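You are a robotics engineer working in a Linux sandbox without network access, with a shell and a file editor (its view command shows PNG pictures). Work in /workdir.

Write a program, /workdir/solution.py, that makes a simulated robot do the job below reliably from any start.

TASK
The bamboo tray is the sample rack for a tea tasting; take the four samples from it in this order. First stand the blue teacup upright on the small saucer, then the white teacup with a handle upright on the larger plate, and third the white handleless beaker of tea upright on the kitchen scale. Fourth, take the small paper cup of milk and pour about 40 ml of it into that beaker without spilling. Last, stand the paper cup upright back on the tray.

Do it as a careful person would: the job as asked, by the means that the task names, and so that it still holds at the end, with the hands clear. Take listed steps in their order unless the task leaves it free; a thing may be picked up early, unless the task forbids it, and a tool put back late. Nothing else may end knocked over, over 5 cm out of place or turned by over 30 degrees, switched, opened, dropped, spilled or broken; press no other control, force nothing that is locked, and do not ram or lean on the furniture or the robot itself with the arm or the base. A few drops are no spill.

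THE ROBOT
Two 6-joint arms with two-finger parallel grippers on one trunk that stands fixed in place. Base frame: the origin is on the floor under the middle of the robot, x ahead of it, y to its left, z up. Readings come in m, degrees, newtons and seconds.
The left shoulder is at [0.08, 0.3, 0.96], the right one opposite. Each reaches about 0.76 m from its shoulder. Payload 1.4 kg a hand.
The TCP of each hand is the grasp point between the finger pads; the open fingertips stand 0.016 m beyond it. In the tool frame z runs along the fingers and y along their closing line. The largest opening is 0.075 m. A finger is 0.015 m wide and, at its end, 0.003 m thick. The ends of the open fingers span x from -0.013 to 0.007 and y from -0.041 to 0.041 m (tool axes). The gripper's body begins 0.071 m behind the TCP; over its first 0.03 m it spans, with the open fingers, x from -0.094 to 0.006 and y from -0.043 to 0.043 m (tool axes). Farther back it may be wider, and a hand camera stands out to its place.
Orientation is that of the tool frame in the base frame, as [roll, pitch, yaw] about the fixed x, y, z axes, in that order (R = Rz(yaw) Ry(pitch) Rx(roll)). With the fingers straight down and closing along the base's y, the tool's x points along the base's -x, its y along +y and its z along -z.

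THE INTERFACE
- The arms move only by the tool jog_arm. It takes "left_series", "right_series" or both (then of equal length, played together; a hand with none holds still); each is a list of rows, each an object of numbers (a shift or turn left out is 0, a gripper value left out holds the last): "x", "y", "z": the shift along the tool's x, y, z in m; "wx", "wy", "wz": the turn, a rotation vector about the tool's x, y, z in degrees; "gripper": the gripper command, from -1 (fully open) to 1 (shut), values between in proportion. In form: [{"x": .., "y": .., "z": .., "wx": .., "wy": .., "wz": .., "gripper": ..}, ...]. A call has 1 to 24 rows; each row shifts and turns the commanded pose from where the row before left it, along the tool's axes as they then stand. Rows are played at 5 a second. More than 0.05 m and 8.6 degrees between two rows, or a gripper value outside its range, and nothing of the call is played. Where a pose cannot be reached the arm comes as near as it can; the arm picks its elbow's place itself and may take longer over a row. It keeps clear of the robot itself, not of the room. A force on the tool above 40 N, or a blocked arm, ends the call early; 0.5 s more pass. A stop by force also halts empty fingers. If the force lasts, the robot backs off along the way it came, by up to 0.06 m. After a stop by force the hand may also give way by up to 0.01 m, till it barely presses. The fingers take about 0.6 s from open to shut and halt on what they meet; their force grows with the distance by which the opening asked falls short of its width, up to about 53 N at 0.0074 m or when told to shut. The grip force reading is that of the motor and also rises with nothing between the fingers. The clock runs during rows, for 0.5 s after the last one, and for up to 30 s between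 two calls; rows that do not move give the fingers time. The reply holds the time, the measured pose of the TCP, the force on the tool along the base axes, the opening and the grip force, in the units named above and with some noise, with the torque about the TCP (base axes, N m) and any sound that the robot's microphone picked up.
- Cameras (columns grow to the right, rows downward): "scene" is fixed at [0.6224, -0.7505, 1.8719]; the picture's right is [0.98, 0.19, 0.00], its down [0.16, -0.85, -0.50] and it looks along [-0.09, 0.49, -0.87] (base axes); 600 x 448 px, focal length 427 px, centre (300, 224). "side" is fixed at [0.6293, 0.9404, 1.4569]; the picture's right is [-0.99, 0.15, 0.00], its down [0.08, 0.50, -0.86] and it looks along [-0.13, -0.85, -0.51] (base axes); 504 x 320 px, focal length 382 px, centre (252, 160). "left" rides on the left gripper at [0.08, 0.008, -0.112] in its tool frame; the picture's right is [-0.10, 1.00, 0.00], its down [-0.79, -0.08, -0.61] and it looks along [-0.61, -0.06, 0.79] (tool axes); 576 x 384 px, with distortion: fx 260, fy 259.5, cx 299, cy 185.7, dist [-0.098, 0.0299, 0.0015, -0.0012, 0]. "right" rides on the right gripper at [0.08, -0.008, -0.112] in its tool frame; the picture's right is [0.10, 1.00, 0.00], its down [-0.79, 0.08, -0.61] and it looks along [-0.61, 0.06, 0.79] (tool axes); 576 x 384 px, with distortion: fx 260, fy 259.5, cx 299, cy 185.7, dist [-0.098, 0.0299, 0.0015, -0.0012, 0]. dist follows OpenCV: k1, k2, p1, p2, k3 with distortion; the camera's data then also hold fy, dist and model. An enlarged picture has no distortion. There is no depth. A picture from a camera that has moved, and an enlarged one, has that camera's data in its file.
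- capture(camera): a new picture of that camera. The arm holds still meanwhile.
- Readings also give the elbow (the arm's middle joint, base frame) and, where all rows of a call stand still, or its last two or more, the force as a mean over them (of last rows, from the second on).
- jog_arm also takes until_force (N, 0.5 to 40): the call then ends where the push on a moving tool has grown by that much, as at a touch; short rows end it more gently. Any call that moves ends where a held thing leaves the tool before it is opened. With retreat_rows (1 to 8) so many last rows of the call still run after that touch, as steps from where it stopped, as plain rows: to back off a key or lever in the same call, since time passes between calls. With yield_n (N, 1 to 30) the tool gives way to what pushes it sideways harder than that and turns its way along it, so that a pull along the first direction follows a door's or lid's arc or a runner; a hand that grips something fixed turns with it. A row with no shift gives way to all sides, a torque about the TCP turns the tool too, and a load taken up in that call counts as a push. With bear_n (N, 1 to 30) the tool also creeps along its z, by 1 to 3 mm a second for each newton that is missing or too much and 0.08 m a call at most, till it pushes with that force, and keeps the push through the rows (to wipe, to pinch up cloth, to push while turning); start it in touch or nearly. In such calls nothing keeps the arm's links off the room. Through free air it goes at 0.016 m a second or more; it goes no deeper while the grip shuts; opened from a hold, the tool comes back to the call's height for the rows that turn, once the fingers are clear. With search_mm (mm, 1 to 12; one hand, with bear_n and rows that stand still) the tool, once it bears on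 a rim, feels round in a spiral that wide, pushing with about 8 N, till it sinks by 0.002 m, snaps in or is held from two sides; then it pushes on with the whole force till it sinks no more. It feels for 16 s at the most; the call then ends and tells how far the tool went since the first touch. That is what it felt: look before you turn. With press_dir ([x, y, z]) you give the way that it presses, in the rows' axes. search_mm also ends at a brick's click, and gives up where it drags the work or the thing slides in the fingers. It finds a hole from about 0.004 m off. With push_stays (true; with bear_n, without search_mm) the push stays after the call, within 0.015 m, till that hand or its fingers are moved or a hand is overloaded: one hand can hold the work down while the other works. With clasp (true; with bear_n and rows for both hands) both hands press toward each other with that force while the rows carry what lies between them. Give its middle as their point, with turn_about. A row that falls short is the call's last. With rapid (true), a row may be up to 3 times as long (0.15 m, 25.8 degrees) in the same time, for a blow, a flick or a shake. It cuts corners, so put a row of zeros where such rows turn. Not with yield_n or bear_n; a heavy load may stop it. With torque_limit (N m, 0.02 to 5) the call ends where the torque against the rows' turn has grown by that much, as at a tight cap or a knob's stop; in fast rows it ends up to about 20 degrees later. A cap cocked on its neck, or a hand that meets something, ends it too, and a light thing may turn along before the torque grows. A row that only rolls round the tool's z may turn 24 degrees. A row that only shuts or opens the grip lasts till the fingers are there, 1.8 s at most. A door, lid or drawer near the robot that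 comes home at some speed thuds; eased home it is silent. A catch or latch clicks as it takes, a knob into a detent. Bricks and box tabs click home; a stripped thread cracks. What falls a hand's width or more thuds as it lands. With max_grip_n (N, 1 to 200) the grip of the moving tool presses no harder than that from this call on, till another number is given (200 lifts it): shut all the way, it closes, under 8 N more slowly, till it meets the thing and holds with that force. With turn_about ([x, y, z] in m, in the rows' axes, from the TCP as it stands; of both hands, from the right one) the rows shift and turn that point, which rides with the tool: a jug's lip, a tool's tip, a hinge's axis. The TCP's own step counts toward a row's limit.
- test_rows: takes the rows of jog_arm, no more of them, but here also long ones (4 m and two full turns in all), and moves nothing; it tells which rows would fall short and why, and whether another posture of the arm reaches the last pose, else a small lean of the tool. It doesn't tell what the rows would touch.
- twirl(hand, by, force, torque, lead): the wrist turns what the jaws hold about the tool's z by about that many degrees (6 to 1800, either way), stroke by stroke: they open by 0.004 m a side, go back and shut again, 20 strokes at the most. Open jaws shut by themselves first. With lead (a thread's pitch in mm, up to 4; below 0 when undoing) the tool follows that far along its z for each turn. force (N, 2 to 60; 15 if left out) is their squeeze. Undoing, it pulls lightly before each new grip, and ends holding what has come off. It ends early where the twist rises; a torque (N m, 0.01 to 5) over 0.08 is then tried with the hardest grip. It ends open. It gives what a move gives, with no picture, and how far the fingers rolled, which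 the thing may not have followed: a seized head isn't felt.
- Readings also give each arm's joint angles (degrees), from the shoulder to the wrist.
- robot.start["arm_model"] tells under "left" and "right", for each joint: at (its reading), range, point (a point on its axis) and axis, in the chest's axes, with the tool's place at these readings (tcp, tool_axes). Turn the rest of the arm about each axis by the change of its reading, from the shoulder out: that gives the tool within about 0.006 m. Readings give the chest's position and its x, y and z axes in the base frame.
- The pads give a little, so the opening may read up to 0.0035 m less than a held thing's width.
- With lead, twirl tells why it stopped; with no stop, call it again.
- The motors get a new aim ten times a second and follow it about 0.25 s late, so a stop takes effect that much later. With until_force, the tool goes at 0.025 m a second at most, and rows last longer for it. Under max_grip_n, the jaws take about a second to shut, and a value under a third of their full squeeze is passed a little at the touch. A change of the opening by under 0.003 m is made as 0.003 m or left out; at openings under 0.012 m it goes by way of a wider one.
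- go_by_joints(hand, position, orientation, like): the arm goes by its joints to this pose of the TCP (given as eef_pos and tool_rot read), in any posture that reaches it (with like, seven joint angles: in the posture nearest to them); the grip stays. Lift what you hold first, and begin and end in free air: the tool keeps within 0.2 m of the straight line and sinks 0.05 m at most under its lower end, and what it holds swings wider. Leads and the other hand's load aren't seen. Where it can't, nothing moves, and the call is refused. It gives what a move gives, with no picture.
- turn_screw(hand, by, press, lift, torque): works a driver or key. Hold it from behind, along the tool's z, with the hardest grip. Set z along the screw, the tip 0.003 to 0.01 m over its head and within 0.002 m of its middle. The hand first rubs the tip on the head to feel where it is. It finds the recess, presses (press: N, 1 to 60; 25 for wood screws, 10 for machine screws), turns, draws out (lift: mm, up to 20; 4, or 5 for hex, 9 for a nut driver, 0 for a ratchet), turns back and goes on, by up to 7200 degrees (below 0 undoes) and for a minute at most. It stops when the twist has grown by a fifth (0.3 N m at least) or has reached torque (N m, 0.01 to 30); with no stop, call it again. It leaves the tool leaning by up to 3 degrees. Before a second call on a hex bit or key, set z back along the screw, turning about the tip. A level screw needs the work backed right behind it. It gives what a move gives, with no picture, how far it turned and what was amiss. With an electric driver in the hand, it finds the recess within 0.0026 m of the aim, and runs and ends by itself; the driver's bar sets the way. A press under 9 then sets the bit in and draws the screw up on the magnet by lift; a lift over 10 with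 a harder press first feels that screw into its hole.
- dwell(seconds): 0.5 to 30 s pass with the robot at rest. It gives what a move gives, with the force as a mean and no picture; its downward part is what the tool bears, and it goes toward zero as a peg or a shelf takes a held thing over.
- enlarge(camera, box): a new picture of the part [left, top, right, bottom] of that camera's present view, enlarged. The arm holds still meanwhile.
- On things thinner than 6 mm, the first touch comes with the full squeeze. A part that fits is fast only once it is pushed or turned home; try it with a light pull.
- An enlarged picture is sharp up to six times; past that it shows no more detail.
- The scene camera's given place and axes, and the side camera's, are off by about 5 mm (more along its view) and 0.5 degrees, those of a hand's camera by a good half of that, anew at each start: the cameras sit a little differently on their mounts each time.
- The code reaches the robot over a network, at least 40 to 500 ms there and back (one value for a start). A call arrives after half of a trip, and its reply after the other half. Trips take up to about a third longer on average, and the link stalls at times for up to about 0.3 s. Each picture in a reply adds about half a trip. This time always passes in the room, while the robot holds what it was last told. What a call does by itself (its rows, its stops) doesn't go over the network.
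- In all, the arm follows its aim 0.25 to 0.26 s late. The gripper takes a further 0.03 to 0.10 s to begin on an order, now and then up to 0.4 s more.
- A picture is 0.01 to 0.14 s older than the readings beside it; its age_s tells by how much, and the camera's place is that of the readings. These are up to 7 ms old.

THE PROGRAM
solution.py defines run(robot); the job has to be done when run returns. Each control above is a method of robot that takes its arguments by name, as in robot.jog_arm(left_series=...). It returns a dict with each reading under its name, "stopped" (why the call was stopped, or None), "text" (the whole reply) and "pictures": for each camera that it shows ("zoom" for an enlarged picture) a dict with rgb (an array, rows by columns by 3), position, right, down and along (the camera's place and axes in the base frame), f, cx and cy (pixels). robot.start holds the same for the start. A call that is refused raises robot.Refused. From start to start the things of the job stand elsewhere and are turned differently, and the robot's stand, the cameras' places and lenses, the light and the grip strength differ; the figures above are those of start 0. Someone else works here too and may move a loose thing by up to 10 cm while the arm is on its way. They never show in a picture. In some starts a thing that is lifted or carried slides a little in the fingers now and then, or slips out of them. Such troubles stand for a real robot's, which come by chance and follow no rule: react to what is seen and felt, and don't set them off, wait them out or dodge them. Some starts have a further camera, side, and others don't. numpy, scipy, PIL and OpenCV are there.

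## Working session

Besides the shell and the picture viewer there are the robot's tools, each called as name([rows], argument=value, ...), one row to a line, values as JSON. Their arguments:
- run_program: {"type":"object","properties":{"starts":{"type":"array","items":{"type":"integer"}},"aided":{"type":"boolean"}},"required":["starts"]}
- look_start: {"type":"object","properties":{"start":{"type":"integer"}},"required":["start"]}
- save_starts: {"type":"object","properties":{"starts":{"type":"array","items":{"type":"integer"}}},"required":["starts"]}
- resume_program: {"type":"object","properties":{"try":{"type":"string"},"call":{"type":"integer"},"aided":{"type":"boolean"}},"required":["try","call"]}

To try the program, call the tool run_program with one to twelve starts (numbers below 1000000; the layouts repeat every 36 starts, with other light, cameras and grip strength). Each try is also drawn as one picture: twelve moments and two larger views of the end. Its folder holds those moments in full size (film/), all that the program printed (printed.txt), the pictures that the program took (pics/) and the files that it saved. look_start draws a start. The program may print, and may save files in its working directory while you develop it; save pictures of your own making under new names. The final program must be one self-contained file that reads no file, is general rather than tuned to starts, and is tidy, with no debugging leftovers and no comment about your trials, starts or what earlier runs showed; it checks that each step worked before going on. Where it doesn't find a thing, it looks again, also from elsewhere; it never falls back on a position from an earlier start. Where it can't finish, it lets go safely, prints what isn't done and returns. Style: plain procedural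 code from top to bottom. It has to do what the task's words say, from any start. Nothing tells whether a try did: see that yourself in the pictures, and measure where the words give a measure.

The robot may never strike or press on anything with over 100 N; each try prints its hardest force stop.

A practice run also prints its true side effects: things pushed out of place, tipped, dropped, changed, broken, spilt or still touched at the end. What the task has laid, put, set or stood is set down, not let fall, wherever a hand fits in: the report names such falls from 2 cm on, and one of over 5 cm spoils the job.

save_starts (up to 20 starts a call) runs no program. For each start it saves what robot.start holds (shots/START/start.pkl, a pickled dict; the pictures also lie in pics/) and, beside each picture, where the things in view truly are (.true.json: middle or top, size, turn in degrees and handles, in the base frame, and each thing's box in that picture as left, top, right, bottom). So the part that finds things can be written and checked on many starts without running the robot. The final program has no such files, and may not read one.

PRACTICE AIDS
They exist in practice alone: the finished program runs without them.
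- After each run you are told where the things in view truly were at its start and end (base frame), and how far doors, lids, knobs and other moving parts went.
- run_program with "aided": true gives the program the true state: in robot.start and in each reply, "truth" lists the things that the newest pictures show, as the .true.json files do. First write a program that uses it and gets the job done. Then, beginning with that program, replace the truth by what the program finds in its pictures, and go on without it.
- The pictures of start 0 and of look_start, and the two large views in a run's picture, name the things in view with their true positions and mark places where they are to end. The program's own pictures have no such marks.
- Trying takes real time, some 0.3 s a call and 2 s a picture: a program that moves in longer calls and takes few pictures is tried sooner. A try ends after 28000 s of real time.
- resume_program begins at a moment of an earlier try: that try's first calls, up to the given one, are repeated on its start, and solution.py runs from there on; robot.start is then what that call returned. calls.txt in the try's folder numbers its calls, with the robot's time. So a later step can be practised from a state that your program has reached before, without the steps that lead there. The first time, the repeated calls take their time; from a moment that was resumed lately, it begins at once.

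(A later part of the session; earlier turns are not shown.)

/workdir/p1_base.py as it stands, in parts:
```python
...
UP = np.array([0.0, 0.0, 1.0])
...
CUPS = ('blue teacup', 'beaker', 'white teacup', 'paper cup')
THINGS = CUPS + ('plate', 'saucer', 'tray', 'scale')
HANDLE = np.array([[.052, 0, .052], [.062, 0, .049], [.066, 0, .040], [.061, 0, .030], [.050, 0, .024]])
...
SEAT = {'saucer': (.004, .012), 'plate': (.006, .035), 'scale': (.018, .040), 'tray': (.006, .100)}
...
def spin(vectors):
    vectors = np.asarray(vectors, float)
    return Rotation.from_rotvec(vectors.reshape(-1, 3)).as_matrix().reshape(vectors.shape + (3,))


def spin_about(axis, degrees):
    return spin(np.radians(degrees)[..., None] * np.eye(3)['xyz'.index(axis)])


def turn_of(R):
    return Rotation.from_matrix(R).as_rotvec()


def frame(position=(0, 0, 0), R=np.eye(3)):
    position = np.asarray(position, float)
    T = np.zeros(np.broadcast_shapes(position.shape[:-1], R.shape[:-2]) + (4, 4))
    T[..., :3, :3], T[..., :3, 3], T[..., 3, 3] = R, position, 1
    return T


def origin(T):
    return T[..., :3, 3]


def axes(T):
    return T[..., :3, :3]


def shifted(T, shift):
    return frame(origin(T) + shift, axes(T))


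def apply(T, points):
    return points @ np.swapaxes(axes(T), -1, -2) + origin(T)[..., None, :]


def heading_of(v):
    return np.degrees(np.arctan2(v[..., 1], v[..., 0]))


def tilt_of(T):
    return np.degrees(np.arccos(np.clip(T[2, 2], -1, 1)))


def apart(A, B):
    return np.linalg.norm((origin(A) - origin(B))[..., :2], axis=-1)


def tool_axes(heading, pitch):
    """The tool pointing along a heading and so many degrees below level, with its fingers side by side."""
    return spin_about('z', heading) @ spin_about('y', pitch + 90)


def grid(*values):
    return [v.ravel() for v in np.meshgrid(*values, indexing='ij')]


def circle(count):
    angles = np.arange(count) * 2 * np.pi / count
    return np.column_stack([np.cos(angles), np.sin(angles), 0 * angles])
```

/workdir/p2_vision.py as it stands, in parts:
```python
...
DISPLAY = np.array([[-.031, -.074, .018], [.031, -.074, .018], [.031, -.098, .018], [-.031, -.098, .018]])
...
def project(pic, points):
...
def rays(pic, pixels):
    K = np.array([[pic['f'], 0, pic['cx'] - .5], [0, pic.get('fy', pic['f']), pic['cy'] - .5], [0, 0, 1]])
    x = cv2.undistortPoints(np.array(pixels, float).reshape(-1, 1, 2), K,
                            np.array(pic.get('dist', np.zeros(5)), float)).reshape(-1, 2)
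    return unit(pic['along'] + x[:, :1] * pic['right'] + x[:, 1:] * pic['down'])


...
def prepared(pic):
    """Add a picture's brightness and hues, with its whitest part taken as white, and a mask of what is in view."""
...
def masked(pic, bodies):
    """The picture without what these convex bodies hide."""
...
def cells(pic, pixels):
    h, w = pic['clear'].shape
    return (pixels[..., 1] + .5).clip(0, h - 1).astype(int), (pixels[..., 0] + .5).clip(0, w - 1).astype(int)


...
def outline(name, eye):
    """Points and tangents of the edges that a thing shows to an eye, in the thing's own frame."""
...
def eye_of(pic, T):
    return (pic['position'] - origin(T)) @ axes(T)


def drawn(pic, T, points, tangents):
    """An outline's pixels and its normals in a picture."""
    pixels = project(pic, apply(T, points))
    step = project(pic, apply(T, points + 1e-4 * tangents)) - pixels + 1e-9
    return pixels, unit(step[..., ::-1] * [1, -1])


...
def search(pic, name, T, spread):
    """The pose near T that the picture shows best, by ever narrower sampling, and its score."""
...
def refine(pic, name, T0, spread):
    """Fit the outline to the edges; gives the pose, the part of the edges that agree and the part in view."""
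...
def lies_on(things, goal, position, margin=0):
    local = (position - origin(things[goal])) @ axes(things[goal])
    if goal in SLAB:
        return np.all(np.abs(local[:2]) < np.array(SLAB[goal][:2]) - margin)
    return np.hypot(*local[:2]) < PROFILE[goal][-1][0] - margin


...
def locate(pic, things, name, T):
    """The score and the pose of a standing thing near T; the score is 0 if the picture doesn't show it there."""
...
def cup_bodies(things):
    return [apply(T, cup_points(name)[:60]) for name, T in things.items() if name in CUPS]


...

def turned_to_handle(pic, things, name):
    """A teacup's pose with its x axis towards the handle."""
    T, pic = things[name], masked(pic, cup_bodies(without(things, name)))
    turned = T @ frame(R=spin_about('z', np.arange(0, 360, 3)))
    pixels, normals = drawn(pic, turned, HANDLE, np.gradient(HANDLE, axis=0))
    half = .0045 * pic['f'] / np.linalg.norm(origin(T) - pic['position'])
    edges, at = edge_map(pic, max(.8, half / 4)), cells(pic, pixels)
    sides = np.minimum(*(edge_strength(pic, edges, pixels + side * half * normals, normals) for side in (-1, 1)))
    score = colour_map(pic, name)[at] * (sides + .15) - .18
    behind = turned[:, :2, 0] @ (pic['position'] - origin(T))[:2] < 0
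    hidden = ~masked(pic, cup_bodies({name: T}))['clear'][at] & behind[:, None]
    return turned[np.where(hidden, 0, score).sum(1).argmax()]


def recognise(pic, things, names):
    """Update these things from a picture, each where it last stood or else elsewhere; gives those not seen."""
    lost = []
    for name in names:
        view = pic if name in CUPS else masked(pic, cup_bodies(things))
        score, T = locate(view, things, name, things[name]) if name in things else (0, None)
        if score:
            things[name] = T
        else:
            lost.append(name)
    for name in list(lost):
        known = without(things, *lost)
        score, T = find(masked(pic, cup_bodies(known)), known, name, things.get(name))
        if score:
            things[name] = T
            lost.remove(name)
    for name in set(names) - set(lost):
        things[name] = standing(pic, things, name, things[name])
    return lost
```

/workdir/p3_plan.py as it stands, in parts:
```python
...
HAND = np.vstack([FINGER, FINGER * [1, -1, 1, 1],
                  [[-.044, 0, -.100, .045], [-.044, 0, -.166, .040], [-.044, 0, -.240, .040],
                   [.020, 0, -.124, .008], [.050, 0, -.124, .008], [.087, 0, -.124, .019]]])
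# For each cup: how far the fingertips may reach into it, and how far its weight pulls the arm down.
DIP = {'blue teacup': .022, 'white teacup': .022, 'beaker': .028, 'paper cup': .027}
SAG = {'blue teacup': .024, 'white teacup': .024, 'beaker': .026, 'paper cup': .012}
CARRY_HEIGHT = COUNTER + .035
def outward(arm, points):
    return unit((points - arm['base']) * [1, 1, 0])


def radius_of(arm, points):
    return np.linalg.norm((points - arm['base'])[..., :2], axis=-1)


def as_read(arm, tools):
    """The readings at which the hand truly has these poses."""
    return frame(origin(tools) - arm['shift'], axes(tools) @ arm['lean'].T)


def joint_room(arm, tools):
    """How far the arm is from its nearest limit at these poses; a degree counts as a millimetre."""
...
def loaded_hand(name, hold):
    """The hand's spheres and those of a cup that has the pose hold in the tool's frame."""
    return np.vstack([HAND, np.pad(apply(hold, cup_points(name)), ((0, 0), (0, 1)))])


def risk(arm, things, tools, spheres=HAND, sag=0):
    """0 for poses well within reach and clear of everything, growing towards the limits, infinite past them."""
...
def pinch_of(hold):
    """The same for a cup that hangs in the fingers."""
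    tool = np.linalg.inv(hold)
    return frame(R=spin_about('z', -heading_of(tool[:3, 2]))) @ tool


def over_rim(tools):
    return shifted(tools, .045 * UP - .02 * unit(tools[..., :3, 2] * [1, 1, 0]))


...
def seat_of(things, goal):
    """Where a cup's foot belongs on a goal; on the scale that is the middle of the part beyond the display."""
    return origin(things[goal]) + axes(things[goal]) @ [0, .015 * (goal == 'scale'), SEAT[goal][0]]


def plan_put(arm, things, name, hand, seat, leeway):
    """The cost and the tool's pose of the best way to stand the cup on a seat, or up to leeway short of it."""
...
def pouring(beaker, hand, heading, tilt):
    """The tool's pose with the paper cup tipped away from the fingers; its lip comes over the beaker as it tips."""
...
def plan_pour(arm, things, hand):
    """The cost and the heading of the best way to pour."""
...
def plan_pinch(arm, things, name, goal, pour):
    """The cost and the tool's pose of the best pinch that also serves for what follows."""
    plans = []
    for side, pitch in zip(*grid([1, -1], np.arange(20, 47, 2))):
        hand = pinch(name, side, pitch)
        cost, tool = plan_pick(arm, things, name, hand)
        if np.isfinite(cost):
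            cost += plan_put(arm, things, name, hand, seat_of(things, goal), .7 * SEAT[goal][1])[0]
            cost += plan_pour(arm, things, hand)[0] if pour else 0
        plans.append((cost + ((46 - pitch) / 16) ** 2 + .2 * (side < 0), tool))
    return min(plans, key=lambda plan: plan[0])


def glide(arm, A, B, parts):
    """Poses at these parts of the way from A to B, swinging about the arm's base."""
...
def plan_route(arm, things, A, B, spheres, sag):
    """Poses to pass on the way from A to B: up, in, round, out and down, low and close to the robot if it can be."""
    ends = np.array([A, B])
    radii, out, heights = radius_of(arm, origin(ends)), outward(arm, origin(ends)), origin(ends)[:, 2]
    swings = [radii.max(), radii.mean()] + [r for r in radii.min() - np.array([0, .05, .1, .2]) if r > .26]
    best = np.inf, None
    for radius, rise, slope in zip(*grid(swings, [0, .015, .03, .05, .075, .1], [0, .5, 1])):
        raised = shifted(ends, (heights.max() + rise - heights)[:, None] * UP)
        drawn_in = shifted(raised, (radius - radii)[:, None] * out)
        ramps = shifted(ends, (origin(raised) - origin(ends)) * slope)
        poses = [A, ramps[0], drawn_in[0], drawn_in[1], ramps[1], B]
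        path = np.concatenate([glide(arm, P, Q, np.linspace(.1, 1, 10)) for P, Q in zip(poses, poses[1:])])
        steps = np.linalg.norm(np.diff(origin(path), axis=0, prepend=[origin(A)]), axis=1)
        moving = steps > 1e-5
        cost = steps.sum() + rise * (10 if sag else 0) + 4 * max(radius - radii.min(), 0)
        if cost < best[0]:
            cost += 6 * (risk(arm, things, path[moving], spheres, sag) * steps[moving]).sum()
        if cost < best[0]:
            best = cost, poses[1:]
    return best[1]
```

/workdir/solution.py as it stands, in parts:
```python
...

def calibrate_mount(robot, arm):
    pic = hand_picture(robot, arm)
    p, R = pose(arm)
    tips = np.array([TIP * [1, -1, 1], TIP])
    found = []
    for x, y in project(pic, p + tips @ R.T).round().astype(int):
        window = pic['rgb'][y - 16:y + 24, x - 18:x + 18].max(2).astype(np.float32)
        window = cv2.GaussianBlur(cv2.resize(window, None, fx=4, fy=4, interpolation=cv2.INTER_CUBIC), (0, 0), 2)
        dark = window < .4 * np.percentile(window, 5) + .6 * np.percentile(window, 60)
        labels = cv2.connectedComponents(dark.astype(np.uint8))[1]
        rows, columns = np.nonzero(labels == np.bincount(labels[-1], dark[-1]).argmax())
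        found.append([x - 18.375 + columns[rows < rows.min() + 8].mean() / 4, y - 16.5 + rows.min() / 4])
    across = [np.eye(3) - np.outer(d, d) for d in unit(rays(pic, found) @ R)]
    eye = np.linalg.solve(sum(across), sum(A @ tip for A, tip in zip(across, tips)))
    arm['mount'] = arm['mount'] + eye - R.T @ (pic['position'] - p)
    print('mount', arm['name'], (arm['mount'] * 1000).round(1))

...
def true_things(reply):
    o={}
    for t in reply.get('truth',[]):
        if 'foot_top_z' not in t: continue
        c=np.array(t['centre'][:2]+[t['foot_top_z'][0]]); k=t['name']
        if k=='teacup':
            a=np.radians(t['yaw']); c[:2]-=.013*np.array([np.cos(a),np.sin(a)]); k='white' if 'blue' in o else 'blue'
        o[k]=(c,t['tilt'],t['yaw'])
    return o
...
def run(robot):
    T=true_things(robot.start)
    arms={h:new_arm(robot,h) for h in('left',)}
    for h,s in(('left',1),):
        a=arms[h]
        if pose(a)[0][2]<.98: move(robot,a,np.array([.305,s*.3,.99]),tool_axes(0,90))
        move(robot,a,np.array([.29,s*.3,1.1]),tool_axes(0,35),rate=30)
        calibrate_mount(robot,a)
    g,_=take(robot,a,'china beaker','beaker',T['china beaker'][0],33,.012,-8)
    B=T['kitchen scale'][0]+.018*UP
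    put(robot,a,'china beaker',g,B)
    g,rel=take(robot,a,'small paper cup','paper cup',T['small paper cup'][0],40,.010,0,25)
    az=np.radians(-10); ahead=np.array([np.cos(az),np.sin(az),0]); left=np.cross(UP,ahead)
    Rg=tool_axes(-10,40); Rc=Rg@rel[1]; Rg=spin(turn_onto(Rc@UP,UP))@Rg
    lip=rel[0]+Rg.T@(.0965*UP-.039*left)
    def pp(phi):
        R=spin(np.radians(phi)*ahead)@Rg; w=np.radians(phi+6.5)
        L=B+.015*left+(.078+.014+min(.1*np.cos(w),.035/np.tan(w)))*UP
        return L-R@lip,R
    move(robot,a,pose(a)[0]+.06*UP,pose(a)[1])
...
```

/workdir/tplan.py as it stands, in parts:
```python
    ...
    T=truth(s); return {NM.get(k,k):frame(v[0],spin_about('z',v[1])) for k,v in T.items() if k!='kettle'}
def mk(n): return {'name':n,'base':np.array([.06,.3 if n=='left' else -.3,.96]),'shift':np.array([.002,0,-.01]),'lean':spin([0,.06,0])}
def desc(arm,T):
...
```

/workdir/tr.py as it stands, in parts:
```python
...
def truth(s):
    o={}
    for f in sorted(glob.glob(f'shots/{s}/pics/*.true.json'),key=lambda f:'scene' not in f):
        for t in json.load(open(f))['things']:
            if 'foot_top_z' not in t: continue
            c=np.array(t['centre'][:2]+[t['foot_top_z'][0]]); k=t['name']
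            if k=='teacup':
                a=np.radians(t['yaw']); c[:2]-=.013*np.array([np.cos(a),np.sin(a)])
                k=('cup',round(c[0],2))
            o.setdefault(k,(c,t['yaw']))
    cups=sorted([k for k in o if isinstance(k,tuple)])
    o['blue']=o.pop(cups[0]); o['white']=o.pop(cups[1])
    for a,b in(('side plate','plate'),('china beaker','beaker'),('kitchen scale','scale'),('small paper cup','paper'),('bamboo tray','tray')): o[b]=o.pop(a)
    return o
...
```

```bash
cd /workdir && cat > p4_arm.py <<'E'

# ---------------------------------------------------------------- moving

def read_pose(arm):
    reading, side = arm['reading'], arm['side']
    return frame(reading[side + '_eef_pos'],
                 Rotation.from_euler('xyz', reading[side + '_tool_rot'], degrees=True).as_matrix())


def pose(arm):
    """Where the hand truly is: its reading, put right by what its camera has seen."""
    T = read_pose(arm)
    return frame(origin(T) + arm['shift'], axes(T) @ arm['lean'])


def width(arm):
    return arm['reading'][arm['side'] + '_width']


def new_arm(robot, side):
    arm = {'side': side, 'base': np.array([.06, .3 if side == 'left' else -.3, .96]), 'reading': robot.start,
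           'shift': np.array([.002, 0, -.010]), 'lean': spin_about('y', 3.), 'mount': np.zeros(3),
           'trim': np.zeros((2, 3)), 'load': None, 'hold': None}
    arm['command'] = read_pose(arm)
    return arm


def aim(arm, T):
    """The command that brings the soft arm to a pose; the trim swings with the arm and grows with its reach."""
    swing = spin_about('z', heading_of(origin(T) - arm['base']))
    shift, turn = arm['trim'] @ swing.T
    T = as_read(arm, T)
    return frame(origin(T) + shift * (radius_of(arm, origin(T)) / .6) ** 2, spin(turn) @ axes(T))


def retrim(arm, shift, turn=(0, 0, 0)):
    here = origin(read_pose(arm))
    swing = spin_about('z', heading_of(here - arm['base']))
    arm['trim'] = arm['trim'] + np.array([shift / (radius_of(arm, here) / .6) ** 2, turn]) @ swing


def play(robot, arm, commands):
    """Run the arm through these commanded poses; anything that ends the move early is raised."""
    rows = []
    for step in np.linalg.inv([arm['command'], *commands[:-1]]) @ commands:
        values = np.append(origin(step), np.degrees(turn_of(axes(step))))
        rows.append(dict(zip(('x', 'y', 'z', 'wx', 'wy', 'wz'), values.tolist())))
    reply = arm['reading'] = robot.jog_arm(**{arm['side'] + '_series': rows})
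    arm['command'] = commands[-1]
    if reply['stopped'] or 'out of reach' in reply['text']:
        arm['command'] = read_pose(arm)
        raise RuntimeError(f"the {arm['side']} arm stopped short: {reply['stopped'] or 'out of reach'}")


def move(robot, arm, T, speed=.06, within=None):
    """Glide to a pose; with within, trim the command until the hand rests that close to it."""
    for tries in range(6):
        A, B = arm['command'], aim(arm, T)
        turn = np.linalg.norm(turn_of(axes(A).T @ axes(B)))
        count = int(np.clip(5 * max(np.linalg.norm(origin(B) - origin(A)), .15 * turn) / speed + 1, 1, 24))
        play(robot, arm, glide(arm, A, B, (1 - np.cos(np.pi * np.arange(1, count + 1) / count)) / 2))
        miss = origin(T) - origin(pose(arm))
        if not within or np.linalg.norm(miss) < within or tries == 5:
            return
        if np.linalg.norm(miss) > .05:
            raise RuntimeError(f"the {arm['side']} arm is held back")
        retrim(arm, .9 * miss, .5 * turn_of(axes(T) @ axes(pose(arm)).T))


def travel(robot, arm, things, T, within=None):
    """Go to a pose by a way that is clear of the things."""
    load = arm['load']
    spheres, sag = (loaded_hand(load, arm['hold']), SAG[load]) if load else (HAND, 0)
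    last = pose(arm)
    route = plan_route(arm, things, last, T, spheres, sag)
    if route is None:
        raise RuntimeError(f"the {arm['side']} arm has no clear way")
    for via in route[:-1]:
        if min(np.abs(via - last).max(), np.abs(via - T).max()) > .003:
            move(robot, arm, via, .08 if load else .15)
            last = via
    move(robot, arm, T, .07 if load else .1, within)


def grip(robot, arm, opening, force=200):
    rows = [{'gripper': 1 - 2 * opening / .075}, {}, {}]
    arm['reading'] = robot.jog_arm(**{arm['side'] + '_series': rows}, max_grip_n=force)


def drawn_in(arm, heading, height, pitch):
    return frame(arm['base'] + spin_about('z', heading) @ [.27, 0, height], tool_axes(heading, pitch))


def park(robot, arm, things):
    """Draw the hand in and swing it aside, out of the cameras' view of the counter."""
    arm['trim'] = np.zeros((2, 3))
    travel(robot, arm, things, drawn_in(arm, 30 * np.sign(arm['base'][1]), .14, 35))


def rise(robot, arm, height):
    """Go straight up, and lean the hand back as far as the arm needs for that."""
    T = pose(arm)
    back, pitch = grid(np.linspace(0, .06, 7), np.linspace(0, 20, 5))
    tools = frame(origin(T) + height * UP - back[:, None] * outward(arm, origin(T)), axes(T) @ spin_about('y', -pitch))
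    move(robot, arm, tools[np.argmin(back + pitch / 200 + (joint_room(arm, aim(arm, tools[0])[None] @ np.linalg.inv(tools[0]) @ tools) < .002))])


# ---------------------------------------------------------------- looking

def arm_bodies(arm):
    """An arm and what it holds, as convex clouds of points."""
    tool, ball = pose(arm), np.vstack([circle(8), UP, -UP])
    centres = apply(tool, HAND[:, :3])
    bodies = [centre + 1.2 * radius * ball for centre, radius in zip(centres, HAND[:, 3])]
    chain = np.array([arm['base'], arm['reading'][arm['side'] + '_elbow'], *centres[[16, 14]]])
    bodies += [np.vstack([a + .05 * ball, b + .05 * ball]) for a, b in zip(chain, chain[1:])]
    return bodies + (cup_bodies({arm['load']: tool @ arm['hold']}) if arm['load'] else [])


def finger_bodies(arm):
    finger = np.array([[.007, 0, .016], [.007, .003, .016], [-.008, 0, .016], [-.06, 0, -.05], [.007, 0, -.07],
                       [.007, .026, -.07], [.007, .014, -.022]]) + [0, width(arm) / 2, 0]
    return [apply(pose(arm), finger * [1, side, 1]) for side in (-1, 1)]


def as_true(arm, pic):
    """A hand camera's picture with the place and the axes that the camera truly has."""
    read, true = read_pose(arm), pose(arm)
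    turned = {axis: axes(true) @ axes(read).T @ pic[axis] for axis in ('right', 'down', 'along')}
    return dict(pic, **turned, position=origin(true) + axes(true) @ (eye_of(pic, read) + arm['mount']))


def hand_picture(robot, arm):
    pic = as_true(arm, robot.capture(camera=arm['side'])['pictures'][arm['side']])
    return masked(prepared(pic), finger_bodies(arm))


def fixed_cameras(robot):
    return [camera for camera in ('scene', 'side') if camera in robot.start['pictures']]


def fixed_picture(robot, arms, camera):
    pic = prepared(robot.capture(camera=camera)['pictures'][camera])
    return masked(pic, [body for arm in arms for body in arm_bodies(arm)])


def enlarged(robot, pic, camera, point, size):
    """A new picture of what lies within size of a point in a camera's view."""
    h, w = pic['rgb'].shape[:2]
    half = np.array([w / h, 1]) * np.clip(size * pic['f'] / np.linalg.norm(point - pic['position']), h / 12, h / 2)
    middle = np.clip(project(pic, point), half, [w, h] - half)
    return robot.enlarge(camera=camera, box=[*(middle - half).tolist(), *(middle + half).tolist()])['pictures']['zoom']


def calibrate_mount(robot, arm):
    """Find where the hand's camera sits, from the open fingertips seen against the wall."""
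    pic, tool = hand_picture(robot, arm), pose(arm)
    tips = np.array([[.007, -.039, .016], [.007, .039, .016]])
    found = []
    for x, y in project(pic, apply(tool, tips)).round().astype(int):
        window = pic['rgb'][y - 16:y + 24, x - 18:x + 18].max(2).astype(np.float32)
        window = cv2.GaussianBlur(cv2.resize(window, None, fx=4, fy=4, interpolation=cv2.INTER_CUBIC), (0, 0), 2)
        dark = window < .4 * np.percentile(window, 5) + .6 * np.percentile(window, 60)
        labels = cv2.connectedComponents(dark.astype(np.uint8))[1]
        rows, columns = np.nonzero(labels == np.bincount(labels[-1], dark[-1]).argmax())
        found.append([x - 18.375 + columns[rows < rows.min() + 8].mean() / 4, y - 16.5 + rows.min() / 4])
    across = [np.eye(3) - np.outer(ray, ray) for ray in rays(pic, found) @ axes(tool)]
    error = np.linalg.solve(sum(across), across[0] @ tips[0] + across[1] @ tips[1]) - eye_of(pic, tool)
    if np.linalg.norm(error) < .012:
        arm['mount'] = arm['mount'] + error


def wake(robot, arm):
    """Raise a hand from where it starts, calibrate its camera and park it."""
    move(robot, arm, shifted(pose(arm), max(.99 - pose(arm)[2, 3], 0) * UP), .12)
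    grip(robot, arm, .075)
    move(robot, arm, drawn_in(arm, 0, .2, 18), .12)
    calibrate_mount(robot, arm)
    grip(robot, arm, .04)
    park(robot, arm, {})


def survey(robot, arms, things, needed):
    """Update all things from the scene camera; look for those of the needed that it misses from elsewhere."""
    held = [arm['load'] for arm in arms]
    lost = [name for name in THINGS if name not in held]
    for camera in ['scene'] + fixed_cameras(robot):
        lost = [name for name in recognise(fixed_picture(robot, arms, camera), things, lost) if name in needed]
        if not lost:
            return
    for arm, heading in [(arm, heading) for heading in (-10, 25) for arm in arms if not arm['load']]:
        move(robot, arm, drawn_in(arm, heading * np.sign(arm['base'][1]), .22, 55), .12)
        lost = recognise(hand_picture(robot, arm), things, lost)
        park(robot, arm, things)
        if not lost:
            return
    raise RuntimeError('not found: ' + ', '.join(lost))


def stays(robot, arms, things, name):
    """Check with the fixed cameras that a thing is still in its place: True, False, or None if it is hidden."""
    before = things[name]
    for camera in fixed_cameras(robot):
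        pic = fixed_picture(robot, arms, camera)
        pic = pic if name in CUPS else masked(pic, cup_bodies(things))
        score, T = locate(pic, things, name, before)
        if score:
            return apart(T, before) < (.006 if camera == 'scene' else .025)
        if pic['clear'][cells(pic, drawn(pic, before, *outline(name, eye_of(pic, before)))[0])].mean() > .6:
            return False
    return None


def sight(pic, name, T, slack, tilt):
    """The pose of a thing near T in a hand camera's picture, or None if it isn't there."""
    tilt = np.radians(tilt)
    T = search(pic, name, T, np.array([slack, slack, slack, tilt, tilt, 0]))[0]
    T, agreement, seen = refine(pic, name, T, np.array([.01, .01, .01, tilt, tilt, 0]))
    return T if agreement > .55 and seen > .3 else None


def align(robot, arm, things, name, slack):
    """Put the arm's idea of its own pose right by how its camera sees a standing thing."""
    pic, tool = hand_picture(robot, arm), pose(arm)
    if arm['load']:
        pic = masked(pic, cup_bodies({arm['load']: tool @ arm['hold']}))
    T = sight(pic, name, things[name], slack, 2 if name in CUPS else 1)
    if T is None:
        return False
    level = spin(np.cross(T[:3, 2], UP))
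    arm['lean'] = arm['lean'] @ axes(tool).T @ level @ axes(tool)
    arm['shift'] = arm['shift'] + origin(things[name]) - origin(tool) - level @ (origin(T) - origin(tool))
    return True


def check_hold(robot, arm):
    """See how the cup hangs in the fingers now."""
    if width(arm) < .002:
        raise RuntimeError(f"the {arm['load']} is not in the fingers")
    tool = pose(arm)
    T = sight(hand_picture(robot, arm), arm['load'], tool @ arm['hold'], .006, 5)
    if T is not None:
        arm['hold'] = np.linalg.inv(tool) @ T
    return T is not None

E
cat > p5_job.py <<'E'

# ---------------------------------------------------------------- picking and placing

def pick(robot, arms, things, name, goal, pour):
    """Pinch a cup's rim with the arm that suits best, and lift it."""
    if 'teacup' in name and not lies_on(things, goal, origin(things[name])):
        zoom = enlarged(robot, robot.start['pictures']['scene'], 'scene', origin(things[name]) + .03 * UP, .09)
        things[name] = turned_to_handle(prepared(zoom), things, name)
    cost, tool, arm = min(((*plan_pinch(arm, things, name, goal, pour), arm) for arm in arms), key=lambda plan: plan[0])
    if np.isinf(cost):
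        raise RuntimeError(f'there is no way to take the {name} to the {goal}')
    grip(robot, arm, .04)
    travel(robot, arm, things, over_rim(tool))
    if stays(robot, arms, things, name) is False or not align(robot, arm, things, name, .012):
        raise RuntimeError(f'the {name} is no longer where it was')
    move(robot, arm, shifted(tool, .025 * UP), .05, .003)
    if not align(robot, arm, things, name, .004):
        raise RuntimeError(f'the {name} is not under the fingers')
    move(robot, arm, tool, .04, .002)
    grip(robot, arm, 0, 25 if name == 'paper cup' else 200)
    arm['home'] = things.pop(name)
    arm['load'], arm['hold'] = name, np.linalg.inv(pose(arm)) @ arm['home']
    arm['trim'] = np.array([SAG[name] / 2 * UP, 0 * UP])
    move(robot, arm, shifted(tool, (CARRY_HEIGHT - arm['home'][2, 3]) * UP), .04, .004)
    check_hold(robot, arm)
    return arm


def let_go(robot, arm, things):
    """Open the fingers on a standing cup and draw them out upwards."""
    grip(robot, arm, .036)
    cup = pose(arm) @ arm['hold']
    things[arm['load']] = frame(origin(cup), spin_about('z', heading_of(cup[:3, 0])))
    arm['load'], arm['trim'] = None, np.zeros((2, 3))
    move(robot, arm, shifted(pose(arm), .045 * UP), .05)


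def lower(robot, arm, tool):
    """Lower the held cup towards this pose of the tool until what lies under it bears it."""
    move(robot, arm, shifted(tool, .010 * UP), .04, .003)
    for _ in range(24):
        before = origin(pose(arm))
        step = np.append(.6 * (origin(tool) - before)[:2].clip(-.003, .003), -.005)
        play(robot, arm, shifted(arm['command'], step)[None])
        here, press = origin(pose(arm)), read_pose(arm)[2, 3] - arm['command'][2, 3]
        if before[2] - here[2] < .001 and press > (.008 if here[2] < tool[2, 3] + .006 else .018):
            play(robot, arm, shifted(arm['command'], (press - .003) * UP)[None])
            return
        if here[2] < tool[2, 3] - .02:
            break
    raise RuntimeError(f"nothing bears the {arm['load']}")


def over_seat(robot, arm, things, seat, leeway):
    """Carry the held cup to just above a seat; gives the tool's pose for standing it there."""
    cost, tool = plan_put(arm, things, arm['load'], pinch_of(arm['hold']), seat, leeway)
    if np.isinf(cost):
        raise RuntimeError(f"the {arm['load']}'s place is out of reach")
    travel(robot, arm, things, shifted(tool, max(CARRY_HEIGHT - seat[2], .022) * UP), .005)
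    return tool


def look_again(robot, arms, arm, things, needed):
    """Draw back with the held cup, out of the way of the cameras, and survey the counter."""
    tool = pose(arm)
    turn, radius = grid(np.arange(-40, 41, 8.), [.30, .34, .38, .42])
    R = spin_about('z', heading_of(origin(tool) - arm['base']) + turn)
    feet = (arm['base'] + R[:, :, 0] * radius[:, None]) * [1, 1, 0] + (CARRY_HEIGHT + .005) * UP
    tools = frame(feet, R) @ pinch_of(arm['hold'])
    cost = risk(arm, things, tools, loaded_hand(arm['load'], arm['hold']), SAG[arm['load']])
    cost += np.maximum(.40 - feet[:, 0], 0) * 30 + np.maximum(.2 - apart(frame(feet), things[needed[0]]), 0) * 20
    travel(robot, arm, things, tools[np.argmin(cost + (turn / 60) ** 2)])
    survey(robot, arms, things, needed)


def put(robot, arms, arm, things, goal):
    """Stand the held cup on its goal, which is checked again from just above."""
    for looks in range(4):
        tool = over_seat(robot, arm, things, seat_of(things, goal), .7 * SEAT[goal][1])
        there = stays(robot, arms, things, goal)
        if there or (there is None and looks):
            break
        look_again(robot, arms, arm, things, [goal])
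    else:
        raise RuntimeError(f"the {goal} doesn't stay in its place")
    cup = tool @ arm['hold']
    check_hold(robot, arm)
    if goal == 'saucer':
        align(robot, arm, things, goal, .008)
    lower(robot, arm, shifted(tool, origin(cup) - origin(tool @ arm['hold'])))
    let_go(robot, arm, things)


# ---------------------------------------------------------------- pouring

def milk_kept(tilt):
    """Millilitres that the paper cup holds at this tilt."""
    height, across = grid(np.linspace(.0045, .096, 92), np.linspace(-1, 1, 81))
    radius = np.interp(height, [0, .0965], [.026, .037])
    wet = (height - .0965) * np.cos(np.radians(tilt)) < (radius * across - .037) * np.sin(np.radians(tilt))
    return (2 * radius ** 2 * np.sqrt(1 - across ** 2) * wet).sum() * .025 * 1e3


def tip(robot, arm, beaker, heading, tilts, speed=.04):
    for tilt in tilts:
        move(robot, arm, pouring(beaker, pinch_of(arm['hold']), heading, tilt), speed)


def pour_milk(robot, arms, arm, things, milk):
    heading = plan_pour(arm, things, pinch_of(arm['hold']))[1]
    travel(robot, arm, things, pouring(things['beaker'], pinch_of(arm['hold']), heading, 0.), .004)
    print('stays', stays(robot, arms, things, 'beaker'), check_hold(robot, arm), align(robot, arm, things, 'beaker', .008))
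    tip(robot, arm, things['beaker'], heading, [15., 30.])
    move(robot, arm, pouring(things['beaker'], pinch_of(arm['hold']), heading, 40.), within=.003)
    experiment(robot, arms, arm, things, heading)
    tip(robot, arm, things['beaker'], heading, [45., 30., 15., 0.])
    milk['done'] = True


# ---------------------------------------------------------------- the job

JOB = (('blue teacup', 'saucer'), ('white teacup', 'plate'), ('beaker', 'scale'), ('paper cup', 'tray'))


def run(robot):
    arms, things, milk = [new_arm(robot, side) for side in ('left', 'right')], {}, {}
    for arm in arms:
        wake(robot, arm)
    survey(robot, arms, things, THINGS)
    for name, goal in JOB:
        arm = pick(robot, arms, things, name, goal, name == 'paper cup')
        if name == 'paper cup':
            pour_milk(robot, arms, arm, things, milk)
        put(robot, arms, arm, things, goal)
        park(robot, arm, things)
        survey(robot, arms, things, THINGS)
E
cat > dbg.py <<'E'

# ================= debugging =================
import time as _time, pickle as _pickle
np.set_printoptions(suppress=True, linewidth=200)
DBG={'n':0,'truth':{},'robot':None,'tag':''}
def _truth(reply):
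    cups=[]
    for t in reply.get('truth',[]):
        if 'foot_top_z' not in t: continue
        c=np.array(t['centre'][:2]+[t['foot_top_z'][0]]); k=t['name']
        if k=='teacup':
            a=np.radians(t['yaw']); c[:2]-=.013*np.array([np.cos(a),np.sin(a)]); cups.append((c,t['tilt'],t['yaw'])); continue
        k={'side plate':'plate','china beaker':'beaker','kitchen scale':'scale','small paper cup':'paper cup','bamboo tray':'tray'}.get(k,k)
        old=DBG['truth'].get(k)
        DBG['truth'][k]=(c,t['tilt'],t['yaw'])
    if len(cups)==2: DBG['truth']['blue teacup'],DBG['truth']['white teacup']=cups
class _Robot:
    def __init__(s,r): s.r=r; s.start=r.start; s.Refused=r.Refused; s.n=0; s.t=0; _truth(r.start)
    def __getattr__(s,k):
        f=getattr(s.r,k)
        def g(**kw):
            s.n+=1; r=f(**kw); s.t=r.get('t',s.t); _truth(r)
            if r.get('stopped') or r.get('heard'): print('  !!',s.n,k,r.get('stopped'),r.get('heard'))
            return r
        return g
def _log(*a): print(f"[{DBG['robot'].n} {DBG['robot'].t:.0f}s]",*a)
def overlay(pic,items,tag=''):
    im=cv2.resize(pic['rgb'][:,:,::-1],None,fx=1.5,fy=1.5,interpolation=cv2.INTER_CUBIC)
    if 'clear' in pic:
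        m=cv2.resize(pic['clear'].astype(np.uint8),im.shape[1::-1],interpolation=cv2.INTER_NEAREST)
        im[cv2.morphologyEx(m,cv2.MORPH_GRADIENT,np.ones((2,2),np.uint8))>0]=(0,200,0)
    for name,T in items:
        px,_=drawn(pic,T,*outline(name,eye_of(pic,T)))
        if 'teacup' in name: px=np.vstack([px,project(pic,apply(T,HANDLE))])
        for u in (px+.5)*1.5-.5:
            if abs(u).max()<5000: cv2.circle(im,tuple((u*16).astype(int)),18,(0,0,255),-1,cv2.LINE_AA,4)
    if 'dist' in pic: im=im[::-1,::-1].copy()
    DBG['n']+=1
    cv2.putText(im,f"{DBG['n']} {tag}",(5,25),0,.8,(0,255,255),2)
    cv2.imwrite(f"ov{DBG['n']:03d}.jpg",im)
def _mm(v): return (np.asarray(v)*1000).round().astype(int)
def _wrap(name,after=None,before=None):
    f=globals()[name]
    def g(*a,**k):
        if before: before(*a,**k)
        r=f(*a,**k)
        if after: after(r,*a,**k)
        return r
    globals()[name]=g
def _refine(r,pic,name,T,spread): DBG['fit']=r
_wrap('refine',_refine)
def _sight(r,pic,name,T,slack,tilt):
    F,q,seen=DBG['fit']; overlay(pic,[(name,F)],f'{name} q{q:.2f} s{seen:.2f}')
    _log(f'  sight ov{DBG["n"]}',name,'d',_mm(origin(F)-origin(T)),'tilt',np.degrees(np.cross(UP,F[:3,2]))[:2].round(1),f'q{q:.2f} s{seen:.2f}','' if r is not None else 'REJECTED')
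_wrap('sight',_sight)
_wrap('align',lambda r,robot,arm,*a:_log('  shift',_mm(arm['shift']),'lean',np.degrees(turn_of(arm['lean'])).round(1)))
_wrap('calibrate_mount',lambda r,robot,arm:_log('mount',_mm(arm['mount'])))
def _rec(r,pic,things,names):
    overlay(pic,list(things.items()),'survey')
    _log(f'survey ov{DBG["n"]} lost',r,*[f"{k[:5]}{_mm(origin(T)-DBG['truth'][k][0])[:2]}" if k in DBG['truth'] else f"{k[:5]}{_mm(origin(T))[:2]}" for k,T in things.items()])
_wrap('recognise',_rec)
def _hand(r,pic,things,name): overlay(pic,[(name,r)],'handle'); _log(f'handle ov{DBG["n"]}',round(heading_of(r[:3,0])),DBG['truth'].get(name,[0,0,0])[2])
_wrap('turned_to_handle',_hand)
_wrap('stays',lambda r,robot,arms,things,name:_log('  stays',name,r,'q%.2f s%.2f'%DBG['fit'][1:]))
def _state(arm):
    lag=origin(read_pose(arm))-origin(arm['command']); z=pose(arm)[:3,2]
    s=f"p{_mm(origin(pose(arm)))} pitch {np.degrees(np.arcsin(-z[2])):.0f} lag{_mm(lag)} r{np.degrees(turn_of(axes(read_pose(arm))@axes(arm['command']).T)).round(1)} w{width(arm)*1000:.1f}"
    if arm['load']:
        c=pose(arm)@arm['hold']; s+=f" cup{_mm(origin(c))} tilt {tilt_of(c):.1f}"
        if arm['load'] in DBG['truth']: t=DBG['truth'][arm['load']]; s+=f" true{_mm(t[0])} {t[1]}"
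    return s
_wrap('check_hold',lambda r,robot,arm:_log(' hold',_state(arm)))
_wrap('lower',lambda r,robot,arm,tool:_log(' lowered miss',_mm(origin(pose(arm))-origin(tool)),_state(arm)))
_wrap('grip',lambda r,robot,arm,o,*a:_log(' shut',_state(arm)) if o==0 else 0)
_wrap('pick',before=lambda robot,arms,things,name,*a:_log('PICK',name))
_wrap('put',before=lambda robot,arms,arm,things,goal:_log('PUT',goal))
_wrap('look_again',before=lambda *a:_log('LOOK AGAIN'))
_run=run
def run(robot):
    DBG['robot']=_Robot(robot); t0=_time.time()
    try: _run(DBG['robot'])
    finally:
        T=DBG['truth']; _log('END real',round(_time.time()-t0),*[f"{a[:5]}{_mm(T[a][0]-T[b][0])} t{T[a][1]}" for a,b in JOB if a in T and b in T])
E
cat > exp.py <<'E'
def experiment(robot, arms, arm, things, heading):
    D=apply(things['scale'],DISPLAY).mean(0)
    for tilt in np.arange(46,80,1.5):
        T=pouring(things['beaker'], pinch_of(arm['hold']), heading, tilt)
        move(robot, arm, T, .04); robot.dwell(seconds=2)
        enlarged(robot,robot.start['pictures']['scene'],'scene',D+.03*UP,.1)
        _log('tilt',tilt,round(milk_kept(tilt)),_mm(origin(pose(arm))-origin(T)),_state(arm))
        if tilt in(46,58,70): check_hold(robot,arm)
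E
cat > build.sh <<'E'
cd /workdir; cat p1_base.py p2_vision.py p3_plan.py p4_arm.py p5_job.py "$@" > solution.py; python3 -m pyflakes solution.py 2>/dev/null; python3 -c "import solution"
E
sed -i "s/'side': side/'side': side/" p4_arm.py; sed -i "s/'name':n/'side':n/" tplan.py
python3 - <<'E'
p=open('/workdir/p3_plan.py').read()
p=p.replace(".2 * (side < 0), tool",".3 * (side != (-1 if pour else 1)), tool").replace("[0, .015 * (goal == 'scale')","[0, .022 * (goal == 'scale')")
p=p.replace("[0, .015, .03, .05, .075, .1]","[0, .008, .018, .03, .05, .075, .1]").replace("rise * (10 if sag else 0)","rise * (30 if sag else 0)")
open('/workdir/p3_plan.py','w').write(p)
E
sh build.sh dbg.py exp.py; python3 -c "
import solution as s
print([(t,round(s.milk_kept(t))) for t in range(0,90,5)])"
```

```text
[(0, 293), (5, 280), (10, 266), (15, 253), (20, 239), (25, 225), (30, 210), (35, 195), (40, 178), (45, 159), (50, 138), (55, 113), (60, 86), (65, 61), (70, 38), (75, 19), (80, 5), (85, 0)]
```

run_program(starts=[0], aided=true)

```text
start 0: the program crashed; ended at 3 s after 3 calls; force stops 0; side effects: none; picture: runs/008_start0/film.png
truly, at the start (base frame, m): teacup middle [0.5, -0.122, 0.947], turned -90.0 degrees; saucer middle [0.44, -0.416, 0.918], turned -84.0 degrees; teacup middle [0.65, -0.122, 0.947], turned -90.0 degrees; side plate middle [0.666, -0.452, 0.92], turned 138.0 degrees; china beaker middle [0.65, 0.06, 0.955], turned 90.0 degrees; kitchen scale middle [0.654, 0.374, 0.919], turned -4.0 degrees; small paper cup middle [0.5, 0.06, 0.965], turned 90.0 degrees; bamboo tray middle [0.58, -0.03, 0.918], turned 90.0 degrees; left crockery cupboard door middle [0.427, 0.254, 0.51], turned to 0.0 degrees (shut 0.0, open 108.0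); kitchen scale tare button middle [0.703, 0.284, 0.929], slid to -0.0 (shut 0.0, open 0.002); right crockery cupboard door middle [0.427, -0.194, 0.51], turned to 0.0 degrees (shut 0.0, open 108.0)
truly, at the end (base frame, m): teacup middle [0.5, -0.122, 0.947], turned -90.0 degrees; saucer middle [0.44, -0.416, 0.918], turned -84.0 degrees; teacup middle [0.65, -0.122, 0.947], turned -90.0 degrees; side plate middle [0.666, -0.452, 0.92], turned 138.0 degrees; china beaker middle [0.65, 0.06, 0.955], turned 90.0 degrees; kitchen scale middle [0.654, 0.374, 0.919], turned -4.0 degrees; small paper cup middle [0.5, 0.06, 0.965], turned 90.0 degrees; bamboo tray middle [0.58, -0.03, 0.918], turned 90.0 degrees; kitchen scale tare button middle [0.703, 0.284, 0.929], slid to -0.0 (shut 0.0, open 0.002); right crockery cupboard door middle [0.427, -0.194, 0.51], turned to 0.0 degrees (shut 0.0, open 108.0)
truly, parts that move: left crockery cupboard door turns from 0 (shut) to 108 (open) degrees: 0 at the start, 0 to 0 on the way, 0 at the end; kitchen scale tare button slides from 0 (shut) to 2 (open) mm: -0 at the start, -0 to -0 on the way, -0 at the end; right crockery cupboard door turns from 0 (shut) to 108 (open) degrees: 0 at the start, 0 to 0 on the way, 0 at the end
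[3 3s] END real 4 blue [ 60 307   6] t0 white[-16 343   6] t0 beake[  -4 -314    6] t0 paper[-80  90   6] t0
Traceback (most recent call last):
  File "solution.py", line 1073, in run
    try: _run(DBG['robot'])
         ~~~~^^^^^^^^^^^^^^
  File "solution.py", line 984, in run
    wake(robot, arm)
    ~~~~^^^^^^^^^^^^
  File "solution.py", line 788, in wake
    move(robot, arm, drawn_in(arm, 0, .2, 18), .12)
    ~~~~^^^^^^^^^^^^^^^^^^^^^^^^^^^^^^^^^^^^^^^^^^^
  File "solution.py", line 672, in move
    play(robot, arm, glide(arm, A, B, (1 - np.cos(np.pi * np.arange(1, count + 1) / count)) / 2))
    ~~~~^^^^^^^^^^^^^^^^^^^^^^^^^^^^^^^^^^^^^^^^^^^^^^^^^^^^^^^^^^^^^^^^^^^^^^^^^^^^^^^^^^^^^^^^^
  File "solution.py", line 659, in play
    reply = arm['reading'] = robot.jog_arm(**{arm['side'] + '_series': rows})
                             ~~~~~~~~~~~~~^^^^^^^^^^^^^^^^^^^^^^^^^^^^^^^^^^^
  File "solution.py", line 1014, in g
    s.n+=1; r=f(**kw); s.t=r.get('t',s.t); _truth(r)
              ~^^^^^^
Refused: row 3 steps farther than a row can; nothing moved
```

```bash
cd /workdir && python3 - <<'E'
p=open('p4_arm.py').read()
p=p.replace('''        turn = np.linalg.norm(turn_of(axes(A).T @ axes(B)))
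        count = int(np.clip(5 * max(np.linalg.norm(origin(B) - origin(A)), .15 * turn) / speed + 1, 1, 24))
''','''        turn = np.degrees(np.linalg.norm(turn_of(axes(A).T @ axes(B))))
        count = min(int(max(5 * np.linalg.norm(origin(B) - origin(A)) / speed, turn / min(60 * speed, 4.5))) + 1, 24)
''')
open('p4_arm.py','w').write(p)
E
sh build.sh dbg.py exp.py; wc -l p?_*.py
```

```text
  100 p1_base.py
  314 p2_vision.py
  197 p3_plan.py
  245 p4_arm.py
  136 p5_job.py
  992 total
```

run_program(starts=[0], aided=true)

```text
start 0: the program crashed; ended at 216 s after 163 calls; force stops 0; side effects: small cup is still touched; picture: runs/009_start0/film.png
truly, at the start (base frame, m): teacup middle [0.5, -0.122, 0.947], turned -90.0 degrees; saucer middle [0.44, -0.416, 0.918], turned -84.0 degrees; teacup middle [0.65, -0.122, 0.947], turned -90.0 degrees; side plate middle [0.666, -0.452, 0.92], turned 138.0 degrees; china beaker middle [0.65, 0.06, 0.955], turned 90.0 degrees; kitchen scale middle [0.654, 0.374, 0.919], turned -4.0 degrees; small paper cup middle [0.5, 0.06, 0.965], turned 90.0 degrees; bamboo tray middle [0.58, -0.03, 0.918], turned 90.0 degrees; left crockery cupboard door middle [0.427, 0.254, 0.51], turned to 0.0 degrees (shut 0.0, open 108.0); kitchen scale tare button middle [0.703, 0.284, 0.929], slid to -0.0 (shut 0.0, open 0.002); right crockery cupboard door middle [0.427, -0.194, 0.51], turned to 0.0 degrees (shut 0.0, open 108.0)
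truly, at the end (base frame, m): teacup middle [0.446, -0.424, 0.945], turned -97.0 degrees; saucer middle [0.44, -0.416, 0.918], turned -84.0 degrees; teacup middle [0.654, -0.46, 0.947], turned -120.0 degrees; side plate middle [0.666, -0.452, 0.92], turned 138.0 degrees; china beaker middle [0.668, 0.392, 0.967], turned 125.0 degrees; kitchen scale middle [0.654, 0.374, 0.919], turned -4.0 degrees; small paper cup middle [0.677, 0.301, 0.995], turned 123.0 degrees; bamboo tray middle [0.58, -0.03, 0.918], turned 90.0 degrees; vacuum flask middle [0.858, 0.08, 1.036], turned -90.0 degrees; flask cup middle [0.858, 0.08, 1.142], turned -90.0 degrees; tea bag middle [0.837, -0.089, 0.928], turned 92.0 degrees; tea box middle [0.838, -0.12, 0.949], turned -90.0 degrees
truly, parts that move: left crockery cupboard door turns from 0 (shut) to 108 (open) degrees: 0 at the start, 0 to 0 on the way, 0 at the end; kitchen scale tare button slides from 0 (shut) to 2 (open) mm: -0 at the start, -0 to -0 on the way, -0 at the end; right crockery cupboard door turns from 0 (shut) to 108 (open) degrees: 0 at the start, 0 to 0 on the way, 0 at the end; kettle lid turns from 0 (shut) to 82 (open) degrees: -0 at the start, -0 to -0 on the way, -0 at the end
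t [] paper[-4 17] plate[-4  9] sauce[-4  6] tray[-4 13] scale[-2 16] blue [-6 12] white[-3  8] beake[-2 22]
[138 182s] PICK paper cup
[142 191s]   stays paper cup True q0.85 s0.86
[143 191s]   sight ov20 paper cup d [-4  2  4] tilt [-0.8  0. ] q0.85 s0.73 
[143 191s]   shift [  1  19 -13] lean [ 0.1  2.7 -0.1]
[146 194s]   sight ov21 paper cup d [0 1 0] tilt [0.6 0.9] q0.92 s0.70 
[146 194s]   shift [  0  19 -13] lean [ 0.1  1.6 -0.2]
[149 200s]  shut p[ 482   47 1005] pitch 31 lag[1 4 7] r[ 0.2 -0.9  0.6] w6.7
[152 202s]   sight ov22 paper cup d [-3 -9 -3] tilt [-6.8  1.5] q0.97 s0.63 
[152 202s]  hold p[ 478   45 1032] pitch 33 lag[ -3   3 -10] r[1.3 1.8 0.2] w5.9 cup[487  66 940] tilt 7.0 true[493  58 934] 6
[160 213s]   stays beaker True q0.94 s0.85
[161 213s]   sight ov23 paper cup d [ 1  0 -2] tilt [-0.1  1. ] q1.00 s0.64 
[161 213s]  hold p[ 678  282 1037] pitch 36 lag[ -3  -3 -15] r[-0.4  2.7  0.1] w5.9 cup[673 315 946] tilt 1.0 true[677 296 946] 2
[162 213s]   sight ov24 beaker d [15  6 -1] tilt [-2.1  4.9] q0.73 s0.44 
[162 213s]   shift [-24   9 -18] lean [-1.6 -3.2  1.2]
stays True True True
[163 216s] END real 436 blue [8 5 4] t0 white[-6  3  6] t0 beake[14 18 18] t0 paper[ 97 331  29] t8
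Traceback (most recent call last):
  File "solution.py", line 1073, in run
    try: _run(DBG['robot'])
         ~~~~^^^^^^^^^^^^^^
  File "solution.py", line 989, in run
    pour_milk(robot, arms, arm, things, milk)
    ~~~~~~~~~^^^^^^^^^^^^^^^^^^^^^^^^^^^^^^^^
  File "solution.py", line 969, in pour_milk
    tip(robot, arm, things['beaker'], heading, [15., 30.])
    ~~~^^^^^^^^^^^^^^^^^^^^^^^^^^^^^^^^^^^^^^^^^^^^^^^^^^^
  File "solution.py", line 962, in tip
    move(robot, arm, pouring(beaker, pinch_of(arm['hold']), heading, tilt), speed)
    ~~~~^^^^^^^^^^^^^^^^^^^^^^^^^^^^^^^^^^^^^^^^^^^^^^^^^^^^^^^^^^^^^^^^^^^^^^^^^^
  File "solution.py", line 672, in move
    play(robot, arm, glide(arm, A, B, (1 - np.cos(np.pi * np.arange(1, count + 1) / count)) / 2))
    ~~~~^^^^^^^^^^^^^^^^^^^^^^^^^^^^^^^^^^^^^^^^^^^^^^^^^^^^^^^^^^^^^^^^^^^^^^^^^^^^^^^^^^^^^^^^^
  File "solution.py", line 663, in play
    raise RuntimeError(f"the {arm['side']} arm stopped short: {reply['stopped'] or 'out of reach'}")
RuntimeError: the left arm stopped short: out of reach
```

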